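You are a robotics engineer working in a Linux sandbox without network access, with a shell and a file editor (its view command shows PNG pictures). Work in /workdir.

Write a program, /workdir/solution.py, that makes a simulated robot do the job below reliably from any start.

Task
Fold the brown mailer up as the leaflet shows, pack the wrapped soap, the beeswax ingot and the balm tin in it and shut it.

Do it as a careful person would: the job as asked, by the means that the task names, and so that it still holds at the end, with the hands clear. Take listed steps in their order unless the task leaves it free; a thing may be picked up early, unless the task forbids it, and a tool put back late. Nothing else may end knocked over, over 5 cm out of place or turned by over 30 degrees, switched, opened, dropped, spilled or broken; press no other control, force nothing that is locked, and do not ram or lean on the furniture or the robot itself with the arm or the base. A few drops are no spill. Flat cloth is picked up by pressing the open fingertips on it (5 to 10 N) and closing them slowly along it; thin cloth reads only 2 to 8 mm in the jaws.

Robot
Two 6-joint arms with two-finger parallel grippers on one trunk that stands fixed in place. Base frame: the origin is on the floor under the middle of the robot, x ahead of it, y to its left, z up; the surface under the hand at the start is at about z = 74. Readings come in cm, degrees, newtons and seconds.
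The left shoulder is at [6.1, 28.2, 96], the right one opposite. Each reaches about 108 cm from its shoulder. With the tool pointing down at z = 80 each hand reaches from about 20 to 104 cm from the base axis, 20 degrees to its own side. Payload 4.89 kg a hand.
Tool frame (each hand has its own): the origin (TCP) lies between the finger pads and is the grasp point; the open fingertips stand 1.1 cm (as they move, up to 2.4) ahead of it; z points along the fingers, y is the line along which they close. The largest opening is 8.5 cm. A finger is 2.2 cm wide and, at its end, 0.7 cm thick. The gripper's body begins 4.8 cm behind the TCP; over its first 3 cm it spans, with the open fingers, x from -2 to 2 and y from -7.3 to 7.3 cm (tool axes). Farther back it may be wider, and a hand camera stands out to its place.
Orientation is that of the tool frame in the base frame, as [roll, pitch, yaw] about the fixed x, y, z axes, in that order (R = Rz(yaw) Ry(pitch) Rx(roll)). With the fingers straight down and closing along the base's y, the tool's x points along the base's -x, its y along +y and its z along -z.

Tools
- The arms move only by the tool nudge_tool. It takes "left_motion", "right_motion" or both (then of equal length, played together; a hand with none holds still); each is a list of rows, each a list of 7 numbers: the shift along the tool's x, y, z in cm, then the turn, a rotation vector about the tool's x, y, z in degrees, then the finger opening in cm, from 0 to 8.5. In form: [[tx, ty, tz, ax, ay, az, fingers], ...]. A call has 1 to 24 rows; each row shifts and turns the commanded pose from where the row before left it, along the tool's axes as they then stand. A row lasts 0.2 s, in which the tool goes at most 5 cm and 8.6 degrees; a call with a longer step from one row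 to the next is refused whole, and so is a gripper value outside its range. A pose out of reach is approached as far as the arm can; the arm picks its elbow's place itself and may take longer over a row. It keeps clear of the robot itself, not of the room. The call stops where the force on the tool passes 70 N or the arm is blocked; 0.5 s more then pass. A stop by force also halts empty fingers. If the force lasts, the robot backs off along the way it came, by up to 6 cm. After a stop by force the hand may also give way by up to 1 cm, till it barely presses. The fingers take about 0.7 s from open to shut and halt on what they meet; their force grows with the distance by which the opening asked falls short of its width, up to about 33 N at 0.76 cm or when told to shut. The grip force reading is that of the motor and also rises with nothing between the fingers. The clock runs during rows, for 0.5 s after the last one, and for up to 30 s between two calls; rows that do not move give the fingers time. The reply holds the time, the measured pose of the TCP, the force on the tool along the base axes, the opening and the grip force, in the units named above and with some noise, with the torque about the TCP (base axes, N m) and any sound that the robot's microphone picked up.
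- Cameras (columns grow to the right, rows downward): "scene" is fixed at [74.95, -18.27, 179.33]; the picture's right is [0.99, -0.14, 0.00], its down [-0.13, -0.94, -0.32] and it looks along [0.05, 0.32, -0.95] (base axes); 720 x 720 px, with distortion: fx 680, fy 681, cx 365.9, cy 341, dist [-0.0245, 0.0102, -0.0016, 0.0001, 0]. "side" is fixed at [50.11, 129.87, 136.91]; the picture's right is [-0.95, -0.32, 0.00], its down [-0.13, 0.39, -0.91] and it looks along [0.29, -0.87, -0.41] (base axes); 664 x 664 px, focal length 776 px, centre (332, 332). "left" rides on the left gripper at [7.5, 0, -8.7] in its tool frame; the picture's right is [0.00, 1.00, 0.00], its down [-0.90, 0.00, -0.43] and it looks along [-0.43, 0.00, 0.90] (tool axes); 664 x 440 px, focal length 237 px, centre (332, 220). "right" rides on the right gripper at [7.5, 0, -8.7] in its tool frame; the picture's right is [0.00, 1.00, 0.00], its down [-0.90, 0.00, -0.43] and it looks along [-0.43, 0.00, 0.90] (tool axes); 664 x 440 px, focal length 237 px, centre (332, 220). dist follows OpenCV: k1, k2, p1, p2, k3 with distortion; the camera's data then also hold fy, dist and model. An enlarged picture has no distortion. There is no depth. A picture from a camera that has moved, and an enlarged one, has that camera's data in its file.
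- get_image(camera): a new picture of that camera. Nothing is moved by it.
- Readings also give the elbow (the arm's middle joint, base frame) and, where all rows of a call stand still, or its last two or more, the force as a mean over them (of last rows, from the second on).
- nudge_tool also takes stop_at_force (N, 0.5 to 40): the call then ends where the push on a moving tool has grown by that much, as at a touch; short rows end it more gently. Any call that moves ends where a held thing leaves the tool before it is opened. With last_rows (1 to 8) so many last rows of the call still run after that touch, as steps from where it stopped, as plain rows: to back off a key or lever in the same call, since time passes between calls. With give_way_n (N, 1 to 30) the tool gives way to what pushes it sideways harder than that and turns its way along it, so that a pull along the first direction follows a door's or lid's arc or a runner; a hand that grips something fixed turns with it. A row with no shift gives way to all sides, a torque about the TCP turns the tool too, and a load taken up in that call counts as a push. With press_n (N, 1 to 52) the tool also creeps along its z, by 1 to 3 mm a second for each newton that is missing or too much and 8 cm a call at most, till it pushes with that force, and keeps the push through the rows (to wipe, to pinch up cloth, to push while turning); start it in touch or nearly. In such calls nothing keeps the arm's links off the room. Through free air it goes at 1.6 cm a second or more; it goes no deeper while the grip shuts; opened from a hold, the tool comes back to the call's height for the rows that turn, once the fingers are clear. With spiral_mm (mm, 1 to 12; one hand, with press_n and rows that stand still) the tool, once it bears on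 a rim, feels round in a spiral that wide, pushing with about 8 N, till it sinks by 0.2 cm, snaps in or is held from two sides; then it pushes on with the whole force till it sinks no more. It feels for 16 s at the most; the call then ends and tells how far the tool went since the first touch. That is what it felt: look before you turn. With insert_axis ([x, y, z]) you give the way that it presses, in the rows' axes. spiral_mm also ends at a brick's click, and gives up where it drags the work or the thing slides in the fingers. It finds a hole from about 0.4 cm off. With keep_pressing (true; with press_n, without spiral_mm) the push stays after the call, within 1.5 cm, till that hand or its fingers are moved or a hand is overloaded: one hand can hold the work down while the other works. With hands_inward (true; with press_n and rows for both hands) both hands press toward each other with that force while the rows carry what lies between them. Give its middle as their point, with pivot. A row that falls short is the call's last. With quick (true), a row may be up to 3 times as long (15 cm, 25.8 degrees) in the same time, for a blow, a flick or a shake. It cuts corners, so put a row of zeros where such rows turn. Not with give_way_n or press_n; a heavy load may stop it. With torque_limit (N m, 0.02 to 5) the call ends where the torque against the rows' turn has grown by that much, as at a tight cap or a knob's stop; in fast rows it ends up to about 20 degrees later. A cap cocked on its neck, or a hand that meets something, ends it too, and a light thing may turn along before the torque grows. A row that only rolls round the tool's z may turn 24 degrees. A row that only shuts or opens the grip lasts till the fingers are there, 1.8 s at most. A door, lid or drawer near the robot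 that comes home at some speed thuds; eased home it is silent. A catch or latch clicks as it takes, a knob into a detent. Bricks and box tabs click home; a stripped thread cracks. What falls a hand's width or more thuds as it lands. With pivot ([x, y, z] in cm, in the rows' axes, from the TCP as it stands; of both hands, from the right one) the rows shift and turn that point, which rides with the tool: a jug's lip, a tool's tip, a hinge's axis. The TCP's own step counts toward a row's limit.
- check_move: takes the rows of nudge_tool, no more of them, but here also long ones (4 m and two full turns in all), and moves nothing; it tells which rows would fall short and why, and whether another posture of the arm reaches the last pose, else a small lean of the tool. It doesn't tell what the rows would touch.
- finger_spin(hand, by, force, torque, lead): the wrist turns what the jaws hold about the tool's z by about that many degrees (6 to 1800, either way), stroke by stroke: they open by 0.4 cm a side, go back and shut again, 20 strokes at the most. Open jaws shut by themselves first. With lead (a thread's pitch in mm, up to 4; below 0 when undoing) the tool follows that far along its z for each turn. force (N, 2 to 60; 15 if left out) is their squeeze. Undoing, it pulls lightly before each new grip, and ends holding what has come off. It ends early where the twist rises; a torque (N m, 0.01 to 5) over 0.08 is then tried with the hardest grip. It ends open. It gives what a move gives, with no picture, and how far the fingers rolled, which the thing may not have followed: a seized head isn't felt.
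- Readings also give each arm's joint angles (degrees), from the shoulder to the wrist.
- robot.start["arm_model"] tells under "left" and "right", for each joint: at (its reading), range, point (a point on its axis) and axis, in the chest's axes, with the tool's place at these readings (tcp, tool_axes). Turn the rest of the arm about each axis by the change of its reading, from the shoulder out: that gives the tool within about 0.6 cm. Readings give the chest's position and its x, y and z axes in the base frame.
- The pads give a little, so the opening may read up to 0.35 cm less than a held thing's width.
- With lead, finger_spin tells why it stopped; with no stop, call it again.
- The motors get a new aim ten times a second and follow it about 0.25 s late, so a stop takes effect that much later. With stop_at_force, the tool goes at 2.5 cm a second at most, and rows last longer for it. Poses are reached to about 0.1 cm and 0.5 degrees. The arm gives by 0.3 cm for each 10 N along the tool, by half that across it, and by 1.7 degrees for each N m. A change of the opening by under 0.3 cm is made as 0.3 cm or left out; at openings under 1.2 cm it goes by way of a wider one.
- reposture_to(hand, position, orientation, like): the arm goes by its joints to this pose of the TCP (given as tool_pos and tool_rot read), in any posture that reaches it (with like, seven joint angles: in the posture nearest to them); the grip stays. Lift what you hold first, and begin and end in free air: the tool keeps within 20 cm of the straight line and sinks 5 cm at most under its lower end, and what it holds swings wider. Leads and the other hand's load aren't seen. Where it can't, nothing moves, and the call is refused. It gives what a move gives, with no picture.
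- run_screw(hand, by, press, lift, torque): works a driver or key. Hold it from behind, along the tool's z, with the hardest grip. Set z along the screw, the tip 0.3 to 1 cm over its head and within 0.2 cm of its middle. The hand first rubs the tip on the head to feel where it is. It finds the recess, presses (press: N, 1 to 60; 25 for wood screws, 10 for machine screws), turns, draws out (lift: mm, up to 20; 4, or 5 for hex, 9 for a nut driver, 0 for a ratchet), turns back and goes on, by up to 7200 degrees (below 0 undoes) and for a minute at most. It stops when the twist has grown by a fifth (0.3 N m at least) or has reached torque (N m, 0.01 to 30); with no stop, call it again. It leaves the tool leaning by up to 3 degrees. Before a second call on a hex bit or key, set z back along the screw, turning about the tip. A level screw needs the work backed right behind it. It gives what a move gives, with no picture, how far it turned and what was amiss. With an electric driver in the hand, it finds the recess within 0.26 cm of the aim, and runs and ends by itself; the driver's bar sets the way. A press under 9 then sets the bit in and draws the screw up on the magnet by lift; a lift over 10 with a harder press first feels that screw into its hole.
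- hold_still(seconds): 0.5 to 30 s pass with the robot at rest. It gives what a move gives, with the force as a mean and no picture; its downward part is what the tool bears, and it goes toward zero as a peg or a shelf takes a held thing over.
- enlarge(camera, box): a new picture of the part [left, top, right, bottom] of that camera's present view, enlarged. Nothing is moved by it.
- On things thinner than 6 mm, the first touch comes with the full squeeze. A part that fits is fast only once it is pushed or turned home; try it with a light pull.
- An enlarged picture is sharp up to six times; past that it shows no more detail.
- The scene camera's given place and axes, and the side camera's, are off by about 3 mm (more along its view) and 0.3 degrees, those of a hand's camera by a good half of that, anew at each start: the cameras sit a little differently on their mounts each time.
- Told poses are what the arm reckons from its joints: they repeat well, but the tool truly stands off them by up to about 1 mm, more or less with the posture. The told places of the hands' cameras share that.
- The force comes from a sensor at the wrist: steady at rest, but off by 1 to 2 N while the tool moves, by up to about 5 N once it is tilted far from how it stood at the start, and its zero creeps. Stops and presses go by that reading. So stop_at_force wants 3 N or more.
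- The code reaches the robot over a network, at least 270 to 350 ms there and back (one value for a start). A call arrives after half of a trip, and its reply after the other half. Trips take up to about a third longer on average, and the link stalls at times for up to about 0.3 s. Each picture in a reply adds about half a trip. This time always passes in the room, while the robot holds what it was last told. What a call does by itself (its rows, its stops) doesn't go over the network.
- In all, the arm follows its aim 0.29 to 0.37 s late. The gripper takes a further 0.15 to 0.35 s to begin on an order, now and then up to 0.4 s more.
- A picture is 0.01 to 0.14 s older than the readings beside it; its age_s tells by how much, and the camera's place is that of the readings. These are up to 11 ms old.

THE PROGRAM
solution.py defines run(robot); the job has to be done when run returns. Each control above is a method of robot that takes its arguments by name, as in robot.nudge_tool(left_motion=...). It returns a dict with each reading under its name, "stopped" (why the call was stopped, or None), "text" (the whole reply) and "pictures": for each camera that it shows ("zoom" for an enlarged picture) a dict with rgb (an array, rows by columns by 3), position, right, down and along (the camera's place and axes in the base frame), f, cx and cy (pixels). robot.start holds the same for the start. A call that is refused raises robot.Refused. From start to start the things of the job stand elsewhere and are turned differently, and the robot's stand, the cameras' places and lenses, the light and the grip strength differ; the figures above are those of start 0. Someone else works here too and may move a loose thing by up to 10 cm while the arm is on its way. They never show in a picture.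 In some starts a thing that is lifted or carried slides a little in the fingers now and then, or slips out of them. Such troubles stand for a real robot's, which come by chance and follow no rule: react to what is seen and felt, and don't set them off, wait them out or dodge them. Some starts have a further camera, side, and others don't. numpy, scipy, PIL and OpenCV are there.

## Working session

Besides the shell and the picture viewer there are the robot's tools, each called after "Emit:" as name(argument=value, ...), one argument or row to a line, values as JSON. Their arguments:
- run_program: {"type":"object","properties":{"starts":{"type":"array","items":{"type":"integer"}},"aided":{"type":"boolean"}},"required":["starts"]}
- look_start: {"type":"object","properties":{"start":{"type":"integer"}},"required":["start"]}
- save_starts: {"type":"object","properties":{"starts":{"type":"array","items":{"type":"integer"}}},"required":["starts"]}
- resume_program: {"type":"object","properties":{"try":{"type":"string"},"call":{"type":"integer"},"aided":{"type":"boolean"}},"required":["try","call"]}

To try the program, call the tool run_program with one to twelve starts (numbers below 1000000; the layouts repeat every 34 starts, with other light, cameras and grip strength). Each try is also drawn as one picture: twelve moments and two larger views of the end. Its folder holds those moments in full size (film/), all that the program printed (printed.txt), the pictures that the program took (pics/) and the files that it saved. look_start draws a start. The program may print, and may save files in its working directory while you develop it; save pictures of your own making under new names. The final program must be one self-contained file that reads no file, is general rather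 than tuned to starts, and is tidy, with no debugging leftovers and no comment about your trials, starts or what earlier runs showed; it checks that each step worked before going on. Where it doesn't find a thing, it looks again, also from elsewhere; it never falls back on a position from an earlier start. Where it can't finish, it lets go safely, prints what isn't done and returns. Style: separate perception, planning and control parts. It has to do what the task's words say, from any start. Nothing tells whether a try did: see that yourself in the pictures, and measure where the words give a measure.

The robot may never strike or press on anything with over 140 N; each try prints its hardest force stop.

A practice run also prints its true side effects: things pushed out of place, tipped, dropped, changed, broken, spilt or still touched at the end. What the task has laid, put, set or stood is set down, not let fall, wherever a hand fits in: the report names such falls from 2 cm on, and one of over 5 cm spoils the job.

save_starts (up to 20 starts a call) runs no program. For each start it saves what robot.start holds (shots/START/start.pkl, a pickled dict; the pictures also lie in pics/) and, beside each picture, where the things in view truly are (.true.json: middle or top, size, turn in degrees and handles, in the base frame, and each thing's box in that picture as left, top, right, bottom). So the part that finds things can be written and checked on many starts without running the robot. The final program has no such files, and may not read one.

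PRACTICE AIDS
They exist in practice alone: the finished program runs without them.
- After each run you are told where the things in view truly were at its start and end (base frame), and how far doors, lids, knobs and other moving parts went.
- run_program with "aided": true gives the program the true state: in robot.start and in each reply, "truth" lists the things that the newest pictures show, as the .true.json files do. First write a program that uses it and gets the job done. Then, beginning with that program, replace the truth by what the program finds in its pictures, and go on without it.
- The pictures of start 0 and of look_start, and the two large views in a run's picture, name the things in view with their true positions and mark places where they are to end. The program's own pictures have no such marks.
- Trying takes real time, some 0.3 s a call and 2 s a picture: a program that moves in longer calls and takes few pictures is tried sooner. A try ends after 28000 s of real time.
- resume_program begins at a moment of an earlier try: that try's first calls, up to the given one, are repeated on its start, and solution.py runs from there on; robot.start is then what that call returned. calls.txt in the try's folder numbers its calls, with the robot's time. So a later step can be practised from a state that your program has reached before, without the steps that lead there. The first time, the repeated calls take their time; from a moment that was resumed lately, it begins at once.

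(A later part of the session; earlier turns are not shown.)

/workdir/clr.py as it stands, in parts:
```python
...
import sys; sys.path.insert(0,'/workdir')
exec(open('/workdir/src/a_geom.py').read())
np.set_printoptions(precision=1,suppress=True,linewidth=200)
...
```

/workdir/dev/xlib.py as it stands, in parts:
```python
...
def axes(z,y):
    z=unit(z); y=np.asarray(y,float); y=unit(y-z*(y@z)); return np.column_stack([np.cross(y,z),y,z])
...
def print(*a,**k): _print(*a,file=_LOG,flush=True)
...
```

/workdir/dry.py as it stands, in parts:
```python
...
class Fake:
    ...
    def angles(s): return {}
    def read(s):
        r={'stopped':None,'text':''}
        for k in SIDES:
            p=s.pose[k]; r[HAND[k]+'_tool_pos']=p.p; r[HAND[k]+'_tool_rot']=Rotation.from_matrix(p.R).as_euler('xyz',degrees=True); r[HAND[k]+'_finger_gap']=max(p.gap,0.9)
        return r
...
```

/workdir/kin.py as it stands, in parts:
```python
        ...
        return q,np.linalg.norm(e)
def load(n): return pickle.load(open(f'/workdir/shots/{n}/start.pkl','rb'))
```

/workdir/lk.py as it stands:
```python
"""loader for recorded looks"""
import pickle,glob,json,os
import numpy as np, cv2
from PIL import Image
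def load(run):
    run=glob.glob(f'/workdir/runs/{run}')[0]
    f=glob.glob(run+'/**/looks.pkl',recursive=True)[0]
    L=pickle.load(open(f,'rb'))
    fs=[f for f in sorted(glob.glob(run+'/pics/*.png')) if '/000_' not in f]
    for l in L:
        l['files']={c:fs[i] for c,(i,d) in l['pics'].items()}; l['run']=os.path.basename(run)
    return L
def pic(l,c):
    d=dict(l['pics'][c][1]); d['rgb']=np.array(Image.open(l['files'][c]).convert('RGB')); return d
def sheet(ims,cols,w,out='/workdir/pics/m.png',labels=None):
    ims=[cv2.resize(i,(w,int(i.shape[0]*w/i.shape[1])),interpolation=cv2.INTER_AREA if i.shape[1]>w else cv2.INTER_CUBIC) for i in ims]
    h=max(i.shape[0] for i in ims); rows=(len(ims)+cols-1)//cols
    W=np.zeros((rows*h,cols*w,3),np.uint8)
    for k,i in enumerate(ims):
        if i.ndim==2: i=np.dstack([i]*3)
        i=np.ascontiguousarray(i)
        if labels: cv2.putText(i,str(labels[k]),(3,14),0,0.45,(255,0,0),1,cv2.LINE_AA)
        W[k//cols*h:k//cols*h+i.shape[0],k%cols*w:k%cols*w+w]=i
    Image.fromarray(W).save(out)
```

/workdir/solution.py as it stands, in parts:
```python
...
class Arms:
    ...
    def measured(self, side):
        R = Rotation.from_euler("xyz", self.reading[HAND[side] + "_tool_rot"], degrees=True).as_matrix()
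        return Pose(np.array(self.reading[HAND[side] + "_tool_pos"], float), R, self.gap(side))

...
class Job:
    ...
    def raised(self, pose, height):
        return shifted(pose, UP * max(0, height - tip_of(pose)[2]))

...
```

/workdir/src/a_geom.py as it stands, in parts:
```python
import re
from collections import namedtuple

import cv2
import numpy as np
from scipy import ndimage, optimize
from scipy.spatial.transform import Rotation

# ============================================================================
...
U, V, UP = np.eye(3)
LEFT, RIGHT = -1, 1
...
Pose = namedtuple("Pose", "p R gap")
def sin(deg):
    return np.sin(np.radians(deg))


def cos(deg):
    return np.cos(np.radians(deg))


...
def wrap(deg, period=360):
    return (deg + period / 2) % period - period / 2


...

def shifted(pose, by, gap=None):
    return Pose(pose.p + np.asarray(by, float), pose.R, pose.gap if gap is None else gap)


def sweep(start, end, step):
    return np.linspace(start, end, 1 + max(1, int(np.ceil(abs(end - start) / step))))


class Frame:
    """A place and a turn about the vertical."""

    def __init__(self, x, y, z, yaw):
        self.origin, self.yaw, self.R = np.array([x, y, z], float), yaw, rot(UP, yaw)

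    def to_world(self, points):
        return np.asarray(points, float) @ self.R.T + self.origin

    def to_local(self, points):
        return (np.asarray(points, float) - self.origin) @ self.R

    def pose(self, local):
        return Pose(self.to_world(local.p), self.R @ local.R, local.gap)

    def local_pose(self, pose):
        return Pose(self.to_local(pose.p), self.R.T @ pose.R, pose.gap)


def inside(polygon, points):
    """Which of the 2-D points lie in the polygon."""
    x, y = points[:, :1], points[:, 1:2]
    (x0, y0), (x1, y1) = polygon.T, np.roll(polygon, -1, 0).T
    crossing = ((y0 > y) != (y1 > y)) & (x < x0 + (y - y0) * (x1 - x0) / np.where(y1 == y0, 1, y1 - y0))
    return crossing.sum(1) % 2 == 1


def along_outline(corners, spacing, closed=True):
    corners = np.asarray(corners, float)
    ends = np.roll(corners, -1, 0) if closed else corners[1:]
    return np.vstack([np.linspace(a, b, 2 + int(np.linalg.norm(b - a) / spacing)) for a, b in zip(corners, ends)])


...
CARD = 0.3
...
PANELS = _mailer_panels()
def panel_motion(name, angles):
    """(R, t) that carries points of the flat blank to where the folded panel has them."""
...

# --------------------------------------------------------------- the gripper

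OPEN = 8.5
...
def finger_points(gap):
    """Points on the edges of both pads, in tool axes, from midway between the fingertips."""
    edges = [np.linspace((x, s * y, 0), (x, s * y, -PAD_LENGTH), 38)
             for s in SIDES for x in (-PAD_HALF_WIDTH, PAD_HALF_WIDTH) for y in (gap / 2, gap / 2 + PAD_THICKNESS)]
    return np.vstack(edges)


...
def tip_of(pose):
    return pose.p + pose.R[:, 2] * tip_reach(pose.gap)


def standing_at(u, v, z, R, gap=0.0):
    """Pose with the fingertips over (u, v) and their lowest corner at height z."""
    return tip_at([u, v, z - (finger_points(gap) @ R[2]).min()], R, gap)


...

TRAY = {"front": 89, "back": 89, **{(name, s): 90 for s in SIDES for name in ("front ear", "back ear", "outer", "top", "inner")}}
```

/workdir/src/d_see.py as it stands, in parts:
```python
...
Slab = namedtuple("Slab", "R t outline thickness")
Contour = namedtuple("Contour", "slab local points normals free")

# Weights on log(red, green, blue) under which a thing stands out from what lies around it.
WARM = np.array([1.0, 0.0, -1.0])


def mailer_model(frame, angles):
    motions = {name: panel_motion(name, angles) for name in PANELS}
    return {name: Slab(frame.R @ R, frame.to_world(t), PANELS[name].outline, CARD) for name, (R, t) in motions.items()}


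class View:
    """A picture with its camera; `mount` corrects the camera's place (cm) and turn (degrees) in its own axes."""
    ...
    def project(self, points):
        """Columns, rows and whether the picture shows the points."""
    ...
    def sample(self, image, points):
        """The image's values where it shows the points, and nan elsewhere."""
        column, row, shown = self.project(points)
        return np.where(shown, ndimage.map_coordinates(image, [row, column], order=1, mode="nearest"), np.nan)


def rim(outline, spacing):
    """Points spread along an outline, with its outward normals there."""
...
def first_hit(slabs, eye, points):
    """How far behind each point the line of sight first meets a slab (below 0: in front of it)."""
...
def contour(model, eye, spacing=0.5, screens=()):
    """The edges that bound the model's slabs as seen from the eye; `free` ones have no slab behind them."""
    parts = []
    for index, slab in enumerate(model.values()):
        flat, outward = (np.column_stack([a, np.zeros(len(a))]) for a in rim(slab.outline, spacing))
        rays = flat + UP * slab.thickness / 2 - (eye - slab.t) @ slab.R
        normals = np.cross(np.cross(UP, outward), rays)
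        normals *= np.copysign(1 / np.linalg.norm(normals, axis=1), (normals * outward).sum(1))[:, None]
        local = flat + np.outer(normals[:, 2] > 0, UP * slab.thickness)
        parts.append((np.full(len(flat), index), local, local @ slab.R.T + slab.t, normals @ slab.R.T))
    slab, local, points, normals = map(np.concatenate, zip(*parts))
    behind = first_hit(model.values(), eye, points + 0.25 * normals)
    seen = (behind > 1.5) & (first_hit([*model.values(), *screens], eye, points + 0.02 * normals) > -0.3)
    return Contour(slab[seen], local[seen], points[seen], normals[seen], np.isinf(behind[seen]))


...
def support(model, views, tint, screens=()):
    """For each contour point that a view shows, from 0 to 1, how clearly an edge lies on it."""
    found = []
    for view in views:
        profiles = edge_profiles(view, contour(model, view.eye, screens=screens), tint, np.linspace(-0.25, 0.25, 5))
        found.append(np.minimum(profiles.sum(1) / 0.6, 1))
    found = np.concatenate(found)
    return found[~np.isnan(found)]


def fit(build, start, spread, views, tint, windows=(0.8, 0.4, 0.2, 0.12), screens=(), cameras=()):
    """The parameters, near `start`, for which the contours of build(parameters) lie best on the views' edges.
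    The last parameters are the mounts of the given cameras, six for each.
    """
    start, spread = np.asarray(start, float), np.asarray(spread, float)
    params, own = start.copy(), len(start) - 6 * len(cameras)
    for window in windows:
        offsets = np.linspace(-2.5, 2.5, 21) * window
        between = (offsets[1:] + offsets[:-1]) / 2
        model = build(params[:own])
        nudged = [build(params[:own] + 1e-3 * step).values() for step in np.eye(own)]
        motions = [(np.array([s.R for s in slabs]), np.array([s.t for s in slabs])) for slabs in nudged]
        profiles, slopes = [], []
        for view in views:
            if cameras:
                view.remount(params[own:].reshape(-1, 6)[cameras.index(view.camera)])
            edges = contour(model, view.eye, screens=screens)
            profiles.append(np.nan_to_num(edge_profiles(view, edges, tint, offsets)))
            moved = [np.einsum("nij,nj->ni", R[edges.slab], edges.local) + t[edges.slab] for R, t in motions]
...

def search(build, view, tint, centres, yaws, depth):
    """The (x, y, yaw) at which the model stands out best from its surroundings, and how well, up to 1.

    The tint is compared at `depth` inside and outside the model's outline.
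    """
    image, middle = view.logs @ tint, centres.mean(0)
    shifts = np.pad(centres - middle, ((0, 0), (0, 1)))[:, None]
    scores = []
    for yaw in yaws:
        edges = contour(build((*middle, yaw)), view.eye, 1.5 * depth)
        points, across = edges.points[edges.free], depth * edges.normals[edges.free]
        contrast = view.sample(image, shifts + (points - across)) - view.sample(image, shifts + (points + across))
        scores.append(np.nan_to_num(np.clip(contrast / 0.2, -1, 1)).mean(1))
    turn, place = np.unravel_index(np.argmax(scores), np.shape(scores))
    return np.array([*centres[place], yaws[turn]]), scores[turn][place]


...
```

```bash
cd /workdir; mkdir -p src/old2; cp src/*.py src/old2/; cp solution.py src/old2/solution_046.py; cp pt.py dry.py src/old2/
python3 - <<'E'
import re
p='/workdir/src/a_geom.py'; s=open(p).read()
s=s.replace('''import re
from collections import namedtuple

import cv2
import numpy as np
from scipy import ndimage, optimize
from scipy.spatial.transform import Rotation
''','''"""Folds the brown mailer as its leaflet shows, packs the three goods in it and shuts it.

The blank is brought to the table's front edge, so that fingers can get under its panels. Each crease is
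bent past its angle and held there, because card springs back. A model of the mailer is fitted to the
pictures to follow it and to check every fold.
"""
import re
from collections import namedtuple
from functools import partial

import cv2
import numpy as np
from scipy import ndimage
from scipy.spatial.distance import cdist
from scipy.spatial.transform import Rotation
''')
s=s.replace('''def sweep(start, end, step):
    return np.linspace(start, end, 1 + max(1, int(np.ceil(abs(end - start) / step))))
''','''def sweep(start, end, step):
    return np.linspace(start, end, 1 + max(1, int(np.ceil(abs(end - start) / step))))


def grid(xs, ys, step):
    return np.stack(np.meshgrid(sweep(*xs, step), sweep(*ys, step)), -1).reshape(-1, 2)


def at_height(points, z=0.0):
    return np.column_stack([points, np.full(len(points), z)])
''')
s=s.replace('''        return Pose(self.to_local(pose.p), self.R.T @ pose.R, pose.gap)
''','''        return Pose(self.to_local(pose.p), self.R.T @ pose.R, pose.gap)

    def near(self, other, distance, angle, period=360):
        return (np.linalg.norm((self.origin - other.origin)[:2]) < distance
                and abs(wrap(self.yaw - other.yaw, period)) < angle)
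''')
s=s.replace('''# --------------------------------------------------------------- the gripper
''','''def side_folds(s, ears, outer=0, top=0, inner=0):
    return {("front ear", s): ears, ("back ear", s): ears, ("outer", s): outer, ("top", s): top, ("inner", s): inner}


TRAY = {"front": 89, "back": 89, **side_folds(LEFT, 90, 90, 90, 90), **side_folds(RIGHT, 90, 90, 90, 90)}


def _blank_points():
    spots = grid((-25, 25), (-14, 32), 2)
    return at_height(np.vstack([part for panel in PANELS.values()
                                for part in (along_outline(panel.outline, 1), spots[inside(panel.outline, spots)])]))


BLANK = _blank_points()


# ----------------------------------------------------------- the other things

def rectangle(width, length):
    return np.array([(width, length), (-width, length), (-width, -length), (width, -length)]) / 2


def circle(diameter):
    return np.array([(cos(a), sin(a)) for a in range(0, 360, 15)]) * diameter / 2


# The outline has its length along v. It is drawn up from `bottom` to `top`, the part that has the thing's colour.
# `period` is the turn after which it looks the same; a round thing has none.
Thing = namedtuple("Thing", "name outline width bottom top period")
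SOAP = Thing("wrapped soap", rectangle(4.8, 7.4), 4.8, 0, 1.9, 180)
INGOT = Thing("beeswax ingot", rectangle(3.2, 8.0), 3.2, 0, 1.6, 180)
TIN = Thing("balm tin", circle(4.9), 5.0, 1.15, 1.6, None)
BOARD = Thing("order board", rectangle(13, 26), 13, 0, 0.9, 180)
TABLE_RIM = Thing("table", rectangle(80, 6) + (-22, 3), 80, -0.01, 0, 360)
ROUGH_TABLE_HEIGHT = 74.0


def off_board(board, points):
    """How far outside the board's outline the points lie; below 0 inside."""
    beyond = np.abs(board.to_local(points)[..., :2]) - BOARD.outline[0]
    return np.linalg.norm(np.maximum(beyond, 0), axis=-1) + np.minimum(beyond.max(-1), 0)


def over_floor(box, point):
    return inside(PANELS["floor"].outline, box.to_local(point)[None])[0]


# --------------------------------------------------------------- the gripper
''')
s=s[:s.index('\n\nTRAY = {"front": 89, "back": 89, **{(name')]
s=s.replace('''def shifted(pose, by, gap=None):
    return Pose(pose.p + np.asarray(by, float), pose.R, pose.gap if gap is None else gap)
''','''def shifted(pose, by, gap=None):
    return Pose(pose.p + np.asarray(by, float), pose.R, pose.gap if gap is None else gap)


def squeezing(pose):
    return pose._replace(gap=0)
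''')
s=s.replace('''def standing_at(u, v, z, R''','''def raised(pose, height):
    """The pose, lifted if need be till its fingertips are at that height."""
    return shifted(pose, UP * max(0, height - tip_of(pose)[2]))


def lowest(pose):
    return tip_of(pose)[2] + (finger_points(pose.gap) @ pose.R[2]).min()


def standing_at(u, v, z, R''')
open(p,'w').write(s)

p='/workdir/src/d_see.py'; s=open(p).read()
s=s[:s.index('def search(')]
s=s.replace('''Contour = namedtuple("Contour", "slab local points normals free")
''','''Contour = namedtuple("Contour", "slab local points normals free")
Sighting = namedtuple("Sighting", "frame folds angles support")
''')
s=s.replace('''WARM = np.array([1.0, 0.0, -1.0])


def mailer_model(frame, angles):
    motions = {name: panel_motion(name, angles) for name in PANELS}
    return {name: Slab(frame.R @ R, frame.to_world(t), PANELS[name].outline, CARD) for name, (R, t) in motions.items()}
''','''WARM = (1.0, 0.0, -1.0)
TINT = {SOAP.name: (-1.3, 3.0, -1.7), INGOT.name: (-0.4, 1.4, -1.0), TIN.name: (0.6, -1.1, 0.5),
        BOARD.name: WARM, TABLE_RIM.name: (-1.0, 1.3, 0.0)}

# How far a camera may sit from its given place (cm) and axes (degrees).
MOUNT_PLAY = {"left": [0.18] * 6, "right": [0.18] * 6, "scene": [0.3, 0.3, 0.6, 0.3, 0.3, 0.3]}


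def mailer_model(z, angles, place):
    """The mailer's slabs; a place is (x, y, yaw)."""
    frame = frame_of(place, z)
    motions = {name: panel_motion(name, angles) for name in PANELS}
    return [Slab(frame.R @ R, frame.to_world(t), PANELS[name].outline, CARD) for name, (R, t) in motions.items()]


def thing_model(z, thing, place):
    frame = frame_of(place, z + thing.bottom)
    return [Slab(frame.R, frame.origin, thing.outline, thing.top - thing.bottom)]


def frame_of(place, z):
    return Frame(place[0], place[1], z, place[2])


def place_of(frame):
    return np.append(frame.origin[:2], frame.yaw)


def around(point, reach, step):
    return grid((-reach, reach), (-reach, reach), step) + point[:2]
''')
s=s.replace('enumerate(model.values())','enumerate(model)').replace('first_hit(model.values(),','first_hit(model,').replace('[*model.values(), *screens]','[*model, *screens]').replace('+ 1e-3 * step).values() for','+ 1e-3 * step) for')
s=s.replace('flat, outward = (np.column_stack([a, np.zeros(len(a))]) for a in rim(slab.outline, spacing))','flat, outward = map(at_height, rim(slab.outline, spacing))')
s=s.replace('''    """For each contour point that a view shows, from 0 to 1, how clearly an edge lies on it."""''','''    """For each contour point that the views show, from 0 to 1, how clearly an edge lies on it."""''')
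s+='''def search(build, views, tint, centres, yaws, depth):
    """The place at which the model stands out best from its surroundings, and how well, up to 1.

    The tint is compared at `depth` inside and outside the model's outline.
    """
    images, middle = [view.logs @ tint for view in views], centres.mean(0)
    shifts = at_height(centres - middle)[:, None]
    scores = []
    for yaw in yaws:
        contrasts = []
        for view, image in zip(views, images):
            edges = contour(build((*middle, yaw)), view.eye, 1.5 * depth)
            points, across = shifts + edges.points[edges.free], depth * edges.normals[edges.free]
            contrasts.append(view.sample(image, points - across) - view.sample(image, points + across))
        contrast = np.clip(np.hstack(contrasts) / 0.2, -1, 1)
        scores.append(np.nansum(contrast, 1) / np.maximum(np.isfinite(contrast).sum(1), contrast.shape[1] / len(views)))
    turn, centre = np.unravel_index(np.argmax(scores), np.shape(scores))
    return np.append(centres[centre], yaws[turn]), scores[turn][centre]


def share(supports):
    """The mean support, which counts for less where little is seen."""
    return supports.sum() / max(len(supports), 20)


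def follow(views, frame, folds):
    """Fit the mailer's place and all its hinges, from a guess at them."""
    hinges = [name for name in PANELS if name != "floor"]
    guess = np.array([folds.get(name, 0) for name in hinges], float)

    def build(params):
        return mailer_model(frame.origin[2], dict(zip(hinges, params[3:])), params[:3])

    spread = [0.7, 0.7, 2, *np.where(guess % 90 == 0, 1, 4)]
    params = fit(build, [*place_of(frame), *guess], spread, views, WARM)
    return Sighting(frame_of(params, frame.origin[2]), folds, dict(zip(hinges, params[3:])),
                    support(build(params), views, WARM))


class Eyes:
    """Takes the pictures and keeps what they have shown.

    `desk` is a frame on the table's front edge, ahead of the robot; `board` and `box` are those things' frames.
    `folds` is the stage that the mailer has reached, and `angles` are its hinges as last measured.
    """

    def __init__(self, robot):
        self.robot, self.table = robot, ROUGH_TABLE_HEIGHT
        self.mounts = {camera: np.zeros(6) for camera in MOUNT_PLAY}
        self.overview = self.desk = self.board = self.box = None
        self.folds, self.angles = {}, {}

    def view(self, camera):
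        reply = self.robot.get_image(camera=camera)
        return View(camera, reply["pictures"][camera], self.mounts[camera], reply.get(camera + "_finger_gap"))

    def close_up(self, point, size=58):
        """The scene camera's view of a square around the point."""
        whole = self.overview
        height, width = whole.logs.shape[:2]
        half = min(whole.picture["f"] * size / ((point - whole.eye) @ whole.axes[:, 2]), height, width) / 2
        middle = np.clip(whole.project(point)[:2], half, (width - half, height - half))
        reply = self.robot.enlarge(camera="scene", box=[int(c) for c in (*(middle - half), *(middle + half))])
        return View("scene", reply["pictures"]["zoom"], self.mounts["scene"])

    def mailer_views(self):
        return [self.view("left"), self.view("right"), self.close_up(self.box.to_world((0, 6, 4)))]

    def find_layout(self, hand_cameras):
        """Find the table's edge, the flat blank and the board roughly. False if one of them is not seen."""
        self.overview = self.view("scene")
        views, z = [self.overview, *map(self.view, hand_cameras)], self.table
        desk, desk_score = search(partial(thing_model, z, TABLE_RIM), views, TINT[TABLE_RIM.name],
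                                  at_height(sweep(40, 75, 0.5)), sweep(-100, -80, 1), 0.6)
        region = (desk[0], desk[0] + 48), (-40, 70)
        box, box_score = search(partial(mailer_model, z, {}), views, WARM, grid(*region, 1.5), np.arange(0, 360, 5), 1.3)
        centres = grid(*region, 1.2)
        centres = centres[cdist(centres, frame_of(box, z).to_world(BLANK)[:, :2]).min(1) > 5]
        board, board_score = search(partial(thing_model, z, BOARD), views, WARM, centres, np.arange(0, 180, 6), 1.0)
        self.desk, self.box, self.board = (frame_of(place, z) for place in (desk, box, board))
        return desk_score > 0.15 and min(box_score, board_score) > 0.5

    def calibrate(self, views):
        """Fit the blank and the cameras' mounts to views from several sides, then the board and the table's edge.

        False if the views do not agree.
        """
        z, cameras = self.table, list(MOUNT_PLAY)
        blank = partial(mailer_model, z, {})
        params = fit(blank, [*place_of(self.box), *np.zeros(6 * len(cameras))], np.hstack([2, 2, 5, *MOUNT_PLAY.values()]),
                     views, WARM, (1, 1, 0.8, 0.4, 0.2, 0.12, 0.12), cameras=cameras)
        if min(share(support(blank(params), [view], WARM)) for view in views) < 0.5:
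            return False
        self.box, self.mounts = frame_of(params, z), dict(zip(cameras, params[3:].reshape(-1, 6)))
        self.board = frame_of(fit(partial(thing_model, z, BOARD), place_of(self.board), (2, 2, 5), views, WARM), z)
        over_table = [view for view in views if self.desk.to_local(view.eye)[1] > 1]
        self.desk = frame_of(fit(partial(thing_model, z, TABLE_RIM), place_of(self.desk), (1, 0.01, 2), over_table,
                                 TINT[TABLE_RIM.name], screens=blank(params)), z)
        return True

    def watch(self, outcomes):
        """Find the mailer anew, and which of the given changes its folds have undergone. False if it is not seen."""
        views = self.mailer_views()
        stages = [{**self.folds, **change} for change in outcomes or [{}]]
        place, _ = search(partial(mailer_model, self.table, stages[0]), views, WARM,
                          around(self.box.origin, 12, 1.2), self.box.yaw + sweep(-25, 25, 5), 1.1)
        found = frame_of(place, self.table)
        guesses = [self.box] if found.near(self.box, 1, 3) else [self.box, found]
        best = max((follow(views, guess, stage) for guess in guesses for stage in stages),
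                   key=lambda sighting: (sighting.support - 0.4).sum())
        if not best.frame.near(self.box, 0.5, 1.5):
            best = follow(views, best.frame, best.folds)
        if share(best.support) < 0.36:
            return False
        self.box, self.folds, self.angles = best.frame, best.folds, best.angles
        return True

    def shows(self, folds):
        return all(self.folds.get(name) == angle and self.angles[name] > angle - 12 for name, angle in folds.items())

    def ground(self, point):
        """The height of what a good at that point would lie on."""
        point = np.append(point[:2], 0)
        if off_board(self.board, point) < 0:
            return self.table + BOARD.top
        return self.table + CARD * over_floor(self.box, point)

    def find_good(self, good, view, point, reach):
        """The good's frame if the view shows it within reach of the point, else None."""
        centres = around(point, reach, 0.7)
        # The soap's tint responds to the ingot too, so the ingot is found first and left out.
        for thing in [INGOT, good] if good is SOAP else [good]:
            yaws = np.arange(0, thing.period or 1, 15)
            place, score = search(partial(thing_model, self.ground(point), thing), [view], TINT[thing.name], centres, yaws, 0.7)
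            if score > 0.6:
                centres = centres[np.linalg.norm(centres - place[:2], axis=1) > 3.5]
        z = self.ground(place)
        build = partial(thing_model, z, good)
        place = fit(build, place, (1, 1, 10 if good.period else 0.01), [view], TINT[good.name])
        if score > 0.5 and share(support(build(place), [view], TINT[good.name])) > 0.4:
            return frame_of(place, z)
        return None
'''
open(p,'w').write(s)
E
cat > pt.py <<'E'
import sys,time
exec(open('/workdir/src/a_geom.py').read()); exec(open('/workdir/src/d_see.py').read())
from lk import *
np.set_printoptions(precision=2,suppress=True,linewidth=200)
def short(k): return k if isinstance(k,str) else 'LR'[k[1]>0]+k[0].replace('front ','f').replace('back ','b')
def views(l,cams=('left','right','zoom'),mounts=None):
    return [View({'zoom':'scene'}.get(c,c),pic(l,c),(mounts or {}).get({'zoom':'scene'}.get(c,c),np.zeros(6)),{'left':l['hands'][-1][2],'right':l['hands'][1][2]}.get(c)) for c in cams if c in l['pics']]
def draw(v,model,k=2,screens=()):
    im=cv2.resize(v.picture['rgb'],None,fx=k,fy=k,interpolation=cv2.INTER_CUBIC)
    e=contour(model,v.eye,screens=screens); x,y,ok=v.project(e.points)
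    for a,b,f in zip(x[ok],y[ok],e.free[ok]): cv2.circle(im,(int(((a+.5)*k-.5)*16),int(((b+.5)*k-.5)*16)),18,(255,0,0) if f else (0,80,255),-1,cv2.LINE_AA,4)
    return im
RUNS=['046_start29','046_start12','046_start16','046_start7','046_start15','046_start23']
def shot(n):
    st=pickle.load(open(f'/workdir/shots/{n}/start.pkl','rb')); T={}
    for f in glob.glob(f'/workdir/shots/{n}/pics/*.true.json'):
        j=json.load(open(f)); j=j if isinstance(j,list) else j.get('things',j)
        for t in j: T[t['name']]=t
    return st,T
tp=lambda t:np.array([*t['centre'][:2],t['yaw']])
def df(f,t,off=0,per=360): d=place_of(f)-tp(t); d[2]=wrap(d[2]+off,per or 1e-3); return d
LAY=json.load(open('/workdir/layouts.json'))
E
cat > /tmp/x.py <<'E'
exec(open('/workdir/pt.py').read())
_s=search
SC=[]
def search(*a):
    r=_s(*a); SC.append(r[1]); return r
_sh=share
def share(a):
    r=_sh(a); SC.append(r); return r
for run in RUNS:
    L=load(run); e=Eyes(None); T=L[0]['truth']
    e.view=lambda c:views(L[0],(c,))[0]
    t0=time.time(); SC.clear(); ok=e.find_layout(()); 
    ok2=e.calibrate([v for l in L[1:3] for v in views(l)])
    print(run,ok,ok2,np.array(SC),'box',df(e.box,T['brown mailer']),'board',df(e.board,T['beeswax ingot'],0,90),'desk',place_of(e.desk),round(time.time()-t0,1))
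    for l in L:
        for g in (SOAP,TIN,INGOT):
            if l['tag'] in('near '+g.name,'packed '+g.name):
                e.box=Frame(*l['frame']); v=views(l,('right',),e.mounts)[0]; t=l['truth'][g.name]; SC.clear(); t0=time.time()
                f=e.find_good(g,v,np.array(t['centre'])+[2,3,0],12)
                print('   ',l['tag'],np.array(SC),f and df(f,t,90,g.period),round(time.time()-t0,1))
    for g in (SOAP,TIN,INGOT):
        for l,c in ((L[1],'right'),(L[0],'scene')):
            v=views(l,(c,),e.mounts)[0]; SC.clear(); t0=time.time()
            f=e.find_good(g,v,e.board.origin,20); print('    far',c,g.name,np.array(SC),f and df(f,T[g.name],90,g.period),round(time.time()-t0,1))
E
python3 -W ignore -c "exec(open('/tmp/x.py').read())"
```

```text
046_start29 True True [0.4  0.93 0.98 0.91 0.95 0.85 0.96 0.94 0.86] box [-0.17 -0.08  0.33] board [-0.03  0.17  0.06] desk [ 57.    -0.   -90.06] 4.9
    near wrapped soap [0.65 0.9  0.92] [ 0.02  0.08 -0.34] 0.1
    packed wrapped soap [0.5 1.  1. ] [0.08 0.05 0.76] 0.1
    near balm tin [1. 1.] [-0.02  0.04  0.  ] 0.0
    packed balm tin [1. 1.] [0.08 0.1  0.  ] 0.0
    near beeswax ingot [0.93 0.96] [ 0.01  0.22 -0.19] 0.1
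    packed beeswax ingot [1.   0.91] [-0.17  0.03  0.85] 0.1
    far right wrapped soap [1.   0.99 0.92] [-0.11  0.11 -2.04] 0.3
    far scene wrapped soap [1.   0.93 0.36] None 0.3
    far right balm tin [1. 1.] [-0.04  0.09 -0.  ] 0.0
    far scene balm tin [1. 1.] [-0.07  0.13 -0.  ] 0.0
    far right beeswax ingot [1.   0.96] [ 0.13  0.14 -0.36] 0.1
    far scene beeswax ingot [1.   0.98] [-0.03  0.2  -0.36] 0.1
046_start12 True True [0.49 0.89 0.97 0.79 0.89 0.97 0.92 0.95 0.96] box [-0.19 -0.01 -0.14] board [-0.07  0.1  -0.04] desk [ 56.98   0.   -89.92] 5.2
    near wrapped soap [0.7  0.92 0.88] [ 0.07  0.12 -0.78] 0.1
    packed wrapped soap [0.48 1.   1.  ] [ 0.04  0.02 -0.4 ] 0.1
    near balm tin [1. 1.] [ 0.01 -0.01  0.  ] 0.0
    packed balm tin [0.99 0.92] [ 0.12 -0.01  0.  ] 0.0
    near beeswax ingot [0.95 0.89] [ 0.14  0.2  -0.96] 0.1
    packed beeswax ingot [1.   0.98] [-0.04  0.05  0.04] 0.1
    far right wrapped soap [0.79 0.89 0.73] [-0.04 -0.02  0.32] 0.3
    far scene wrapped soap [1.   0.89 0.62] [-0.03  0.07  0.14] 0.3
    far right balm tin [1. 1.] [-0.07  0.04 -0.  ] 0.0
    far scene balm tin [1.   0.95] [-0.01  0.12 -0.  ] 0.0
    far right beeswax ingot [0.79 0.62] [ 0.24 -0.1  -0.1 ] 0.1
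    far scene beeswax ingot [1.   0.76] [-0.01  0.11 -0.36] 0.1
046_start16 True True [0.43 0.91 1.   0.96 0.9  0.89 0.98 0.95 0.91] box [-0.02 -0.12 -0.19] board [-0.3  -0.07  0.21] desk [ 57.13   0.   -89.95] 4.9
    far right wrapped soap [0.86 0.95 0.8 ] [-0.23  0.05 -4.53] 0.3
    far scene wrapped soap [1.   0.94 0.32] None 0.3
    far right balm tin [0.53 0.75] [-0.17  0.18 -0.  ] 0.0
    far scene balm tin [1.   0.98] [-0.13  0.02 -0.  ] 0.0
    far right beeswax ingot [0.86 0.98] [ 0.03  0.01 -0.32] 0.1
    far scene beeswax ingot [1.   0.94] [-0.03 -0.19  0.13] 0.1
046_start7 True True [0.43 0.93 0.99 0.86 0.95 0.92 0.96 0.95 0.92] box [-0.16 -0.1   0.07] board [ 0.01 -0.01  0.06] desk [ 56.94   0.   -89.99] 4.9
    near wrapped soap [0.71 0.91 0.96] [-0.1  -0.08  0.07] 0.1
    packed wrapped soap [0.51 1.   1.  ] [-0.02 -0.   -0.02] 0.1
    near balm tin [1. 1.] [-0.13  0.01  0.  ] 0.0
    packed balm tin [1.   0.99] [-0.03 -0.03  0.  ] 0.0
    near beeswax ingot [0.92 0.98] [-0.02 -0.02 -0.2 ] 0.1
    packed beeswax ingot [1.   0.99] [-0.16 -0.16 -0.49] 0.1
    far right wrapped soap [0.33 0.33] None 0.3
    far scene wrapped soap [1.   0.99 0.65] [0.14 0.03 0.3 ] 0.3
    far right balm tin [0.67 1.  ] [-0.03 -0.03  0.  ] 0.0
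    far scene balm tin [1.   0.89] [0.05 0.01 0.  ] 0.0
    far right beeswax ingot [0.33] None 0.2
    far scene beeswax ingot [1.   0.92] [ 0.13 -0.02  0.28] 0.1
046_start15 True True [0.46 0.89 0.91 0.92 0.76 0.88 0.97 0.92 0.85] box [-0.02  0.09 -0.35] board [0.03 0.16 0.34] desk [ 56.96  -0.   -90.11] 5.3
    near wrapped soap [0.81 0.94 0.94] [-0.1  -0.03  0.41] 0.1
    packed wrapped soap [0.47 1.   1.  ] [0.05 0.1  0.24] 0.1
    near balm tin [1. 1.] [-0.06 -0.03  0.  ] 0.0
    packed balm tin [1. 1.] [-0.08 -0.    0.  ] 0.0
    near beeswax ingot [1.   0.95] [0.08 0.06 0.55] 0.1
    near beeswax ingot [0.95 0.91] [0.   0.05 0.12] 0.1
    packed beeswax ingot [1.   0.99] [-0.17 -0.14 -1.85] 0.1
    far right wrapped soap [0.67 0.44] None 0.3
    far scene wrapped soap [0.99 0.71 0.34] None 0.3
    far right balm tin [1. 1.] [-0.   -0.08  0.  ] 0.0
    far scene balm tin [1.   0.94] [ 0.05  0.2  -0.  ] 0.0
    far right beeswax ingot [0.67 0.83] [ 0.06 -0.19 -0.01] 0.1
    far scene beeswax ingot [0.99 0.65] [-0.03  0.06  0.37] 0.1
046_start23 True True [0.34 0.91 0.98 0.82 0.91 0.91 0.95 0.96 0.9 ] box [-0.11  0.09 -0.34] board [0.06 0.15 0.49] desk [ 57.08  -0.   -89.95] 4.7
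    near wrapped soap [0.76 0.92 0.88] [0.09 0.11 0.02] 0.1
    packed wrapped soap [0.49 1.   0.99] [ 0.11  0.05 -0.23] 0.1
    near balm tin [1. 1.] [ 0.01  0.08 -0.  ] 0.0
    packed balm tin [1.   0.98] [0.12 0.04 0.  ] 0.0
    near beeswax ingot [0.9  0.94] [0.18 0.12 0.51] 0.1
    packed beeswax ingot [1. 1.] [0.02 0.05 0.3 ] 0.1
    far right wrapped soap [0.98 0.58 0.39] None 0.3
    far scene wrapped soap [1.   0.84 0.23] None 0.2
    far right balm tin [1. 1.] [-0.04  0.19  0.  ] 0.0
    far scene balm tin [1.   0.96] [-0.11  0.25 -0.  ] 0.0
    far right beeswax ingot [0.98 0.71] [0.21 0.03 0.6 ] 0.1
    far scene beeswax ingot [1.   0.75] [-0.37  0.29  1.03] 0.1
```

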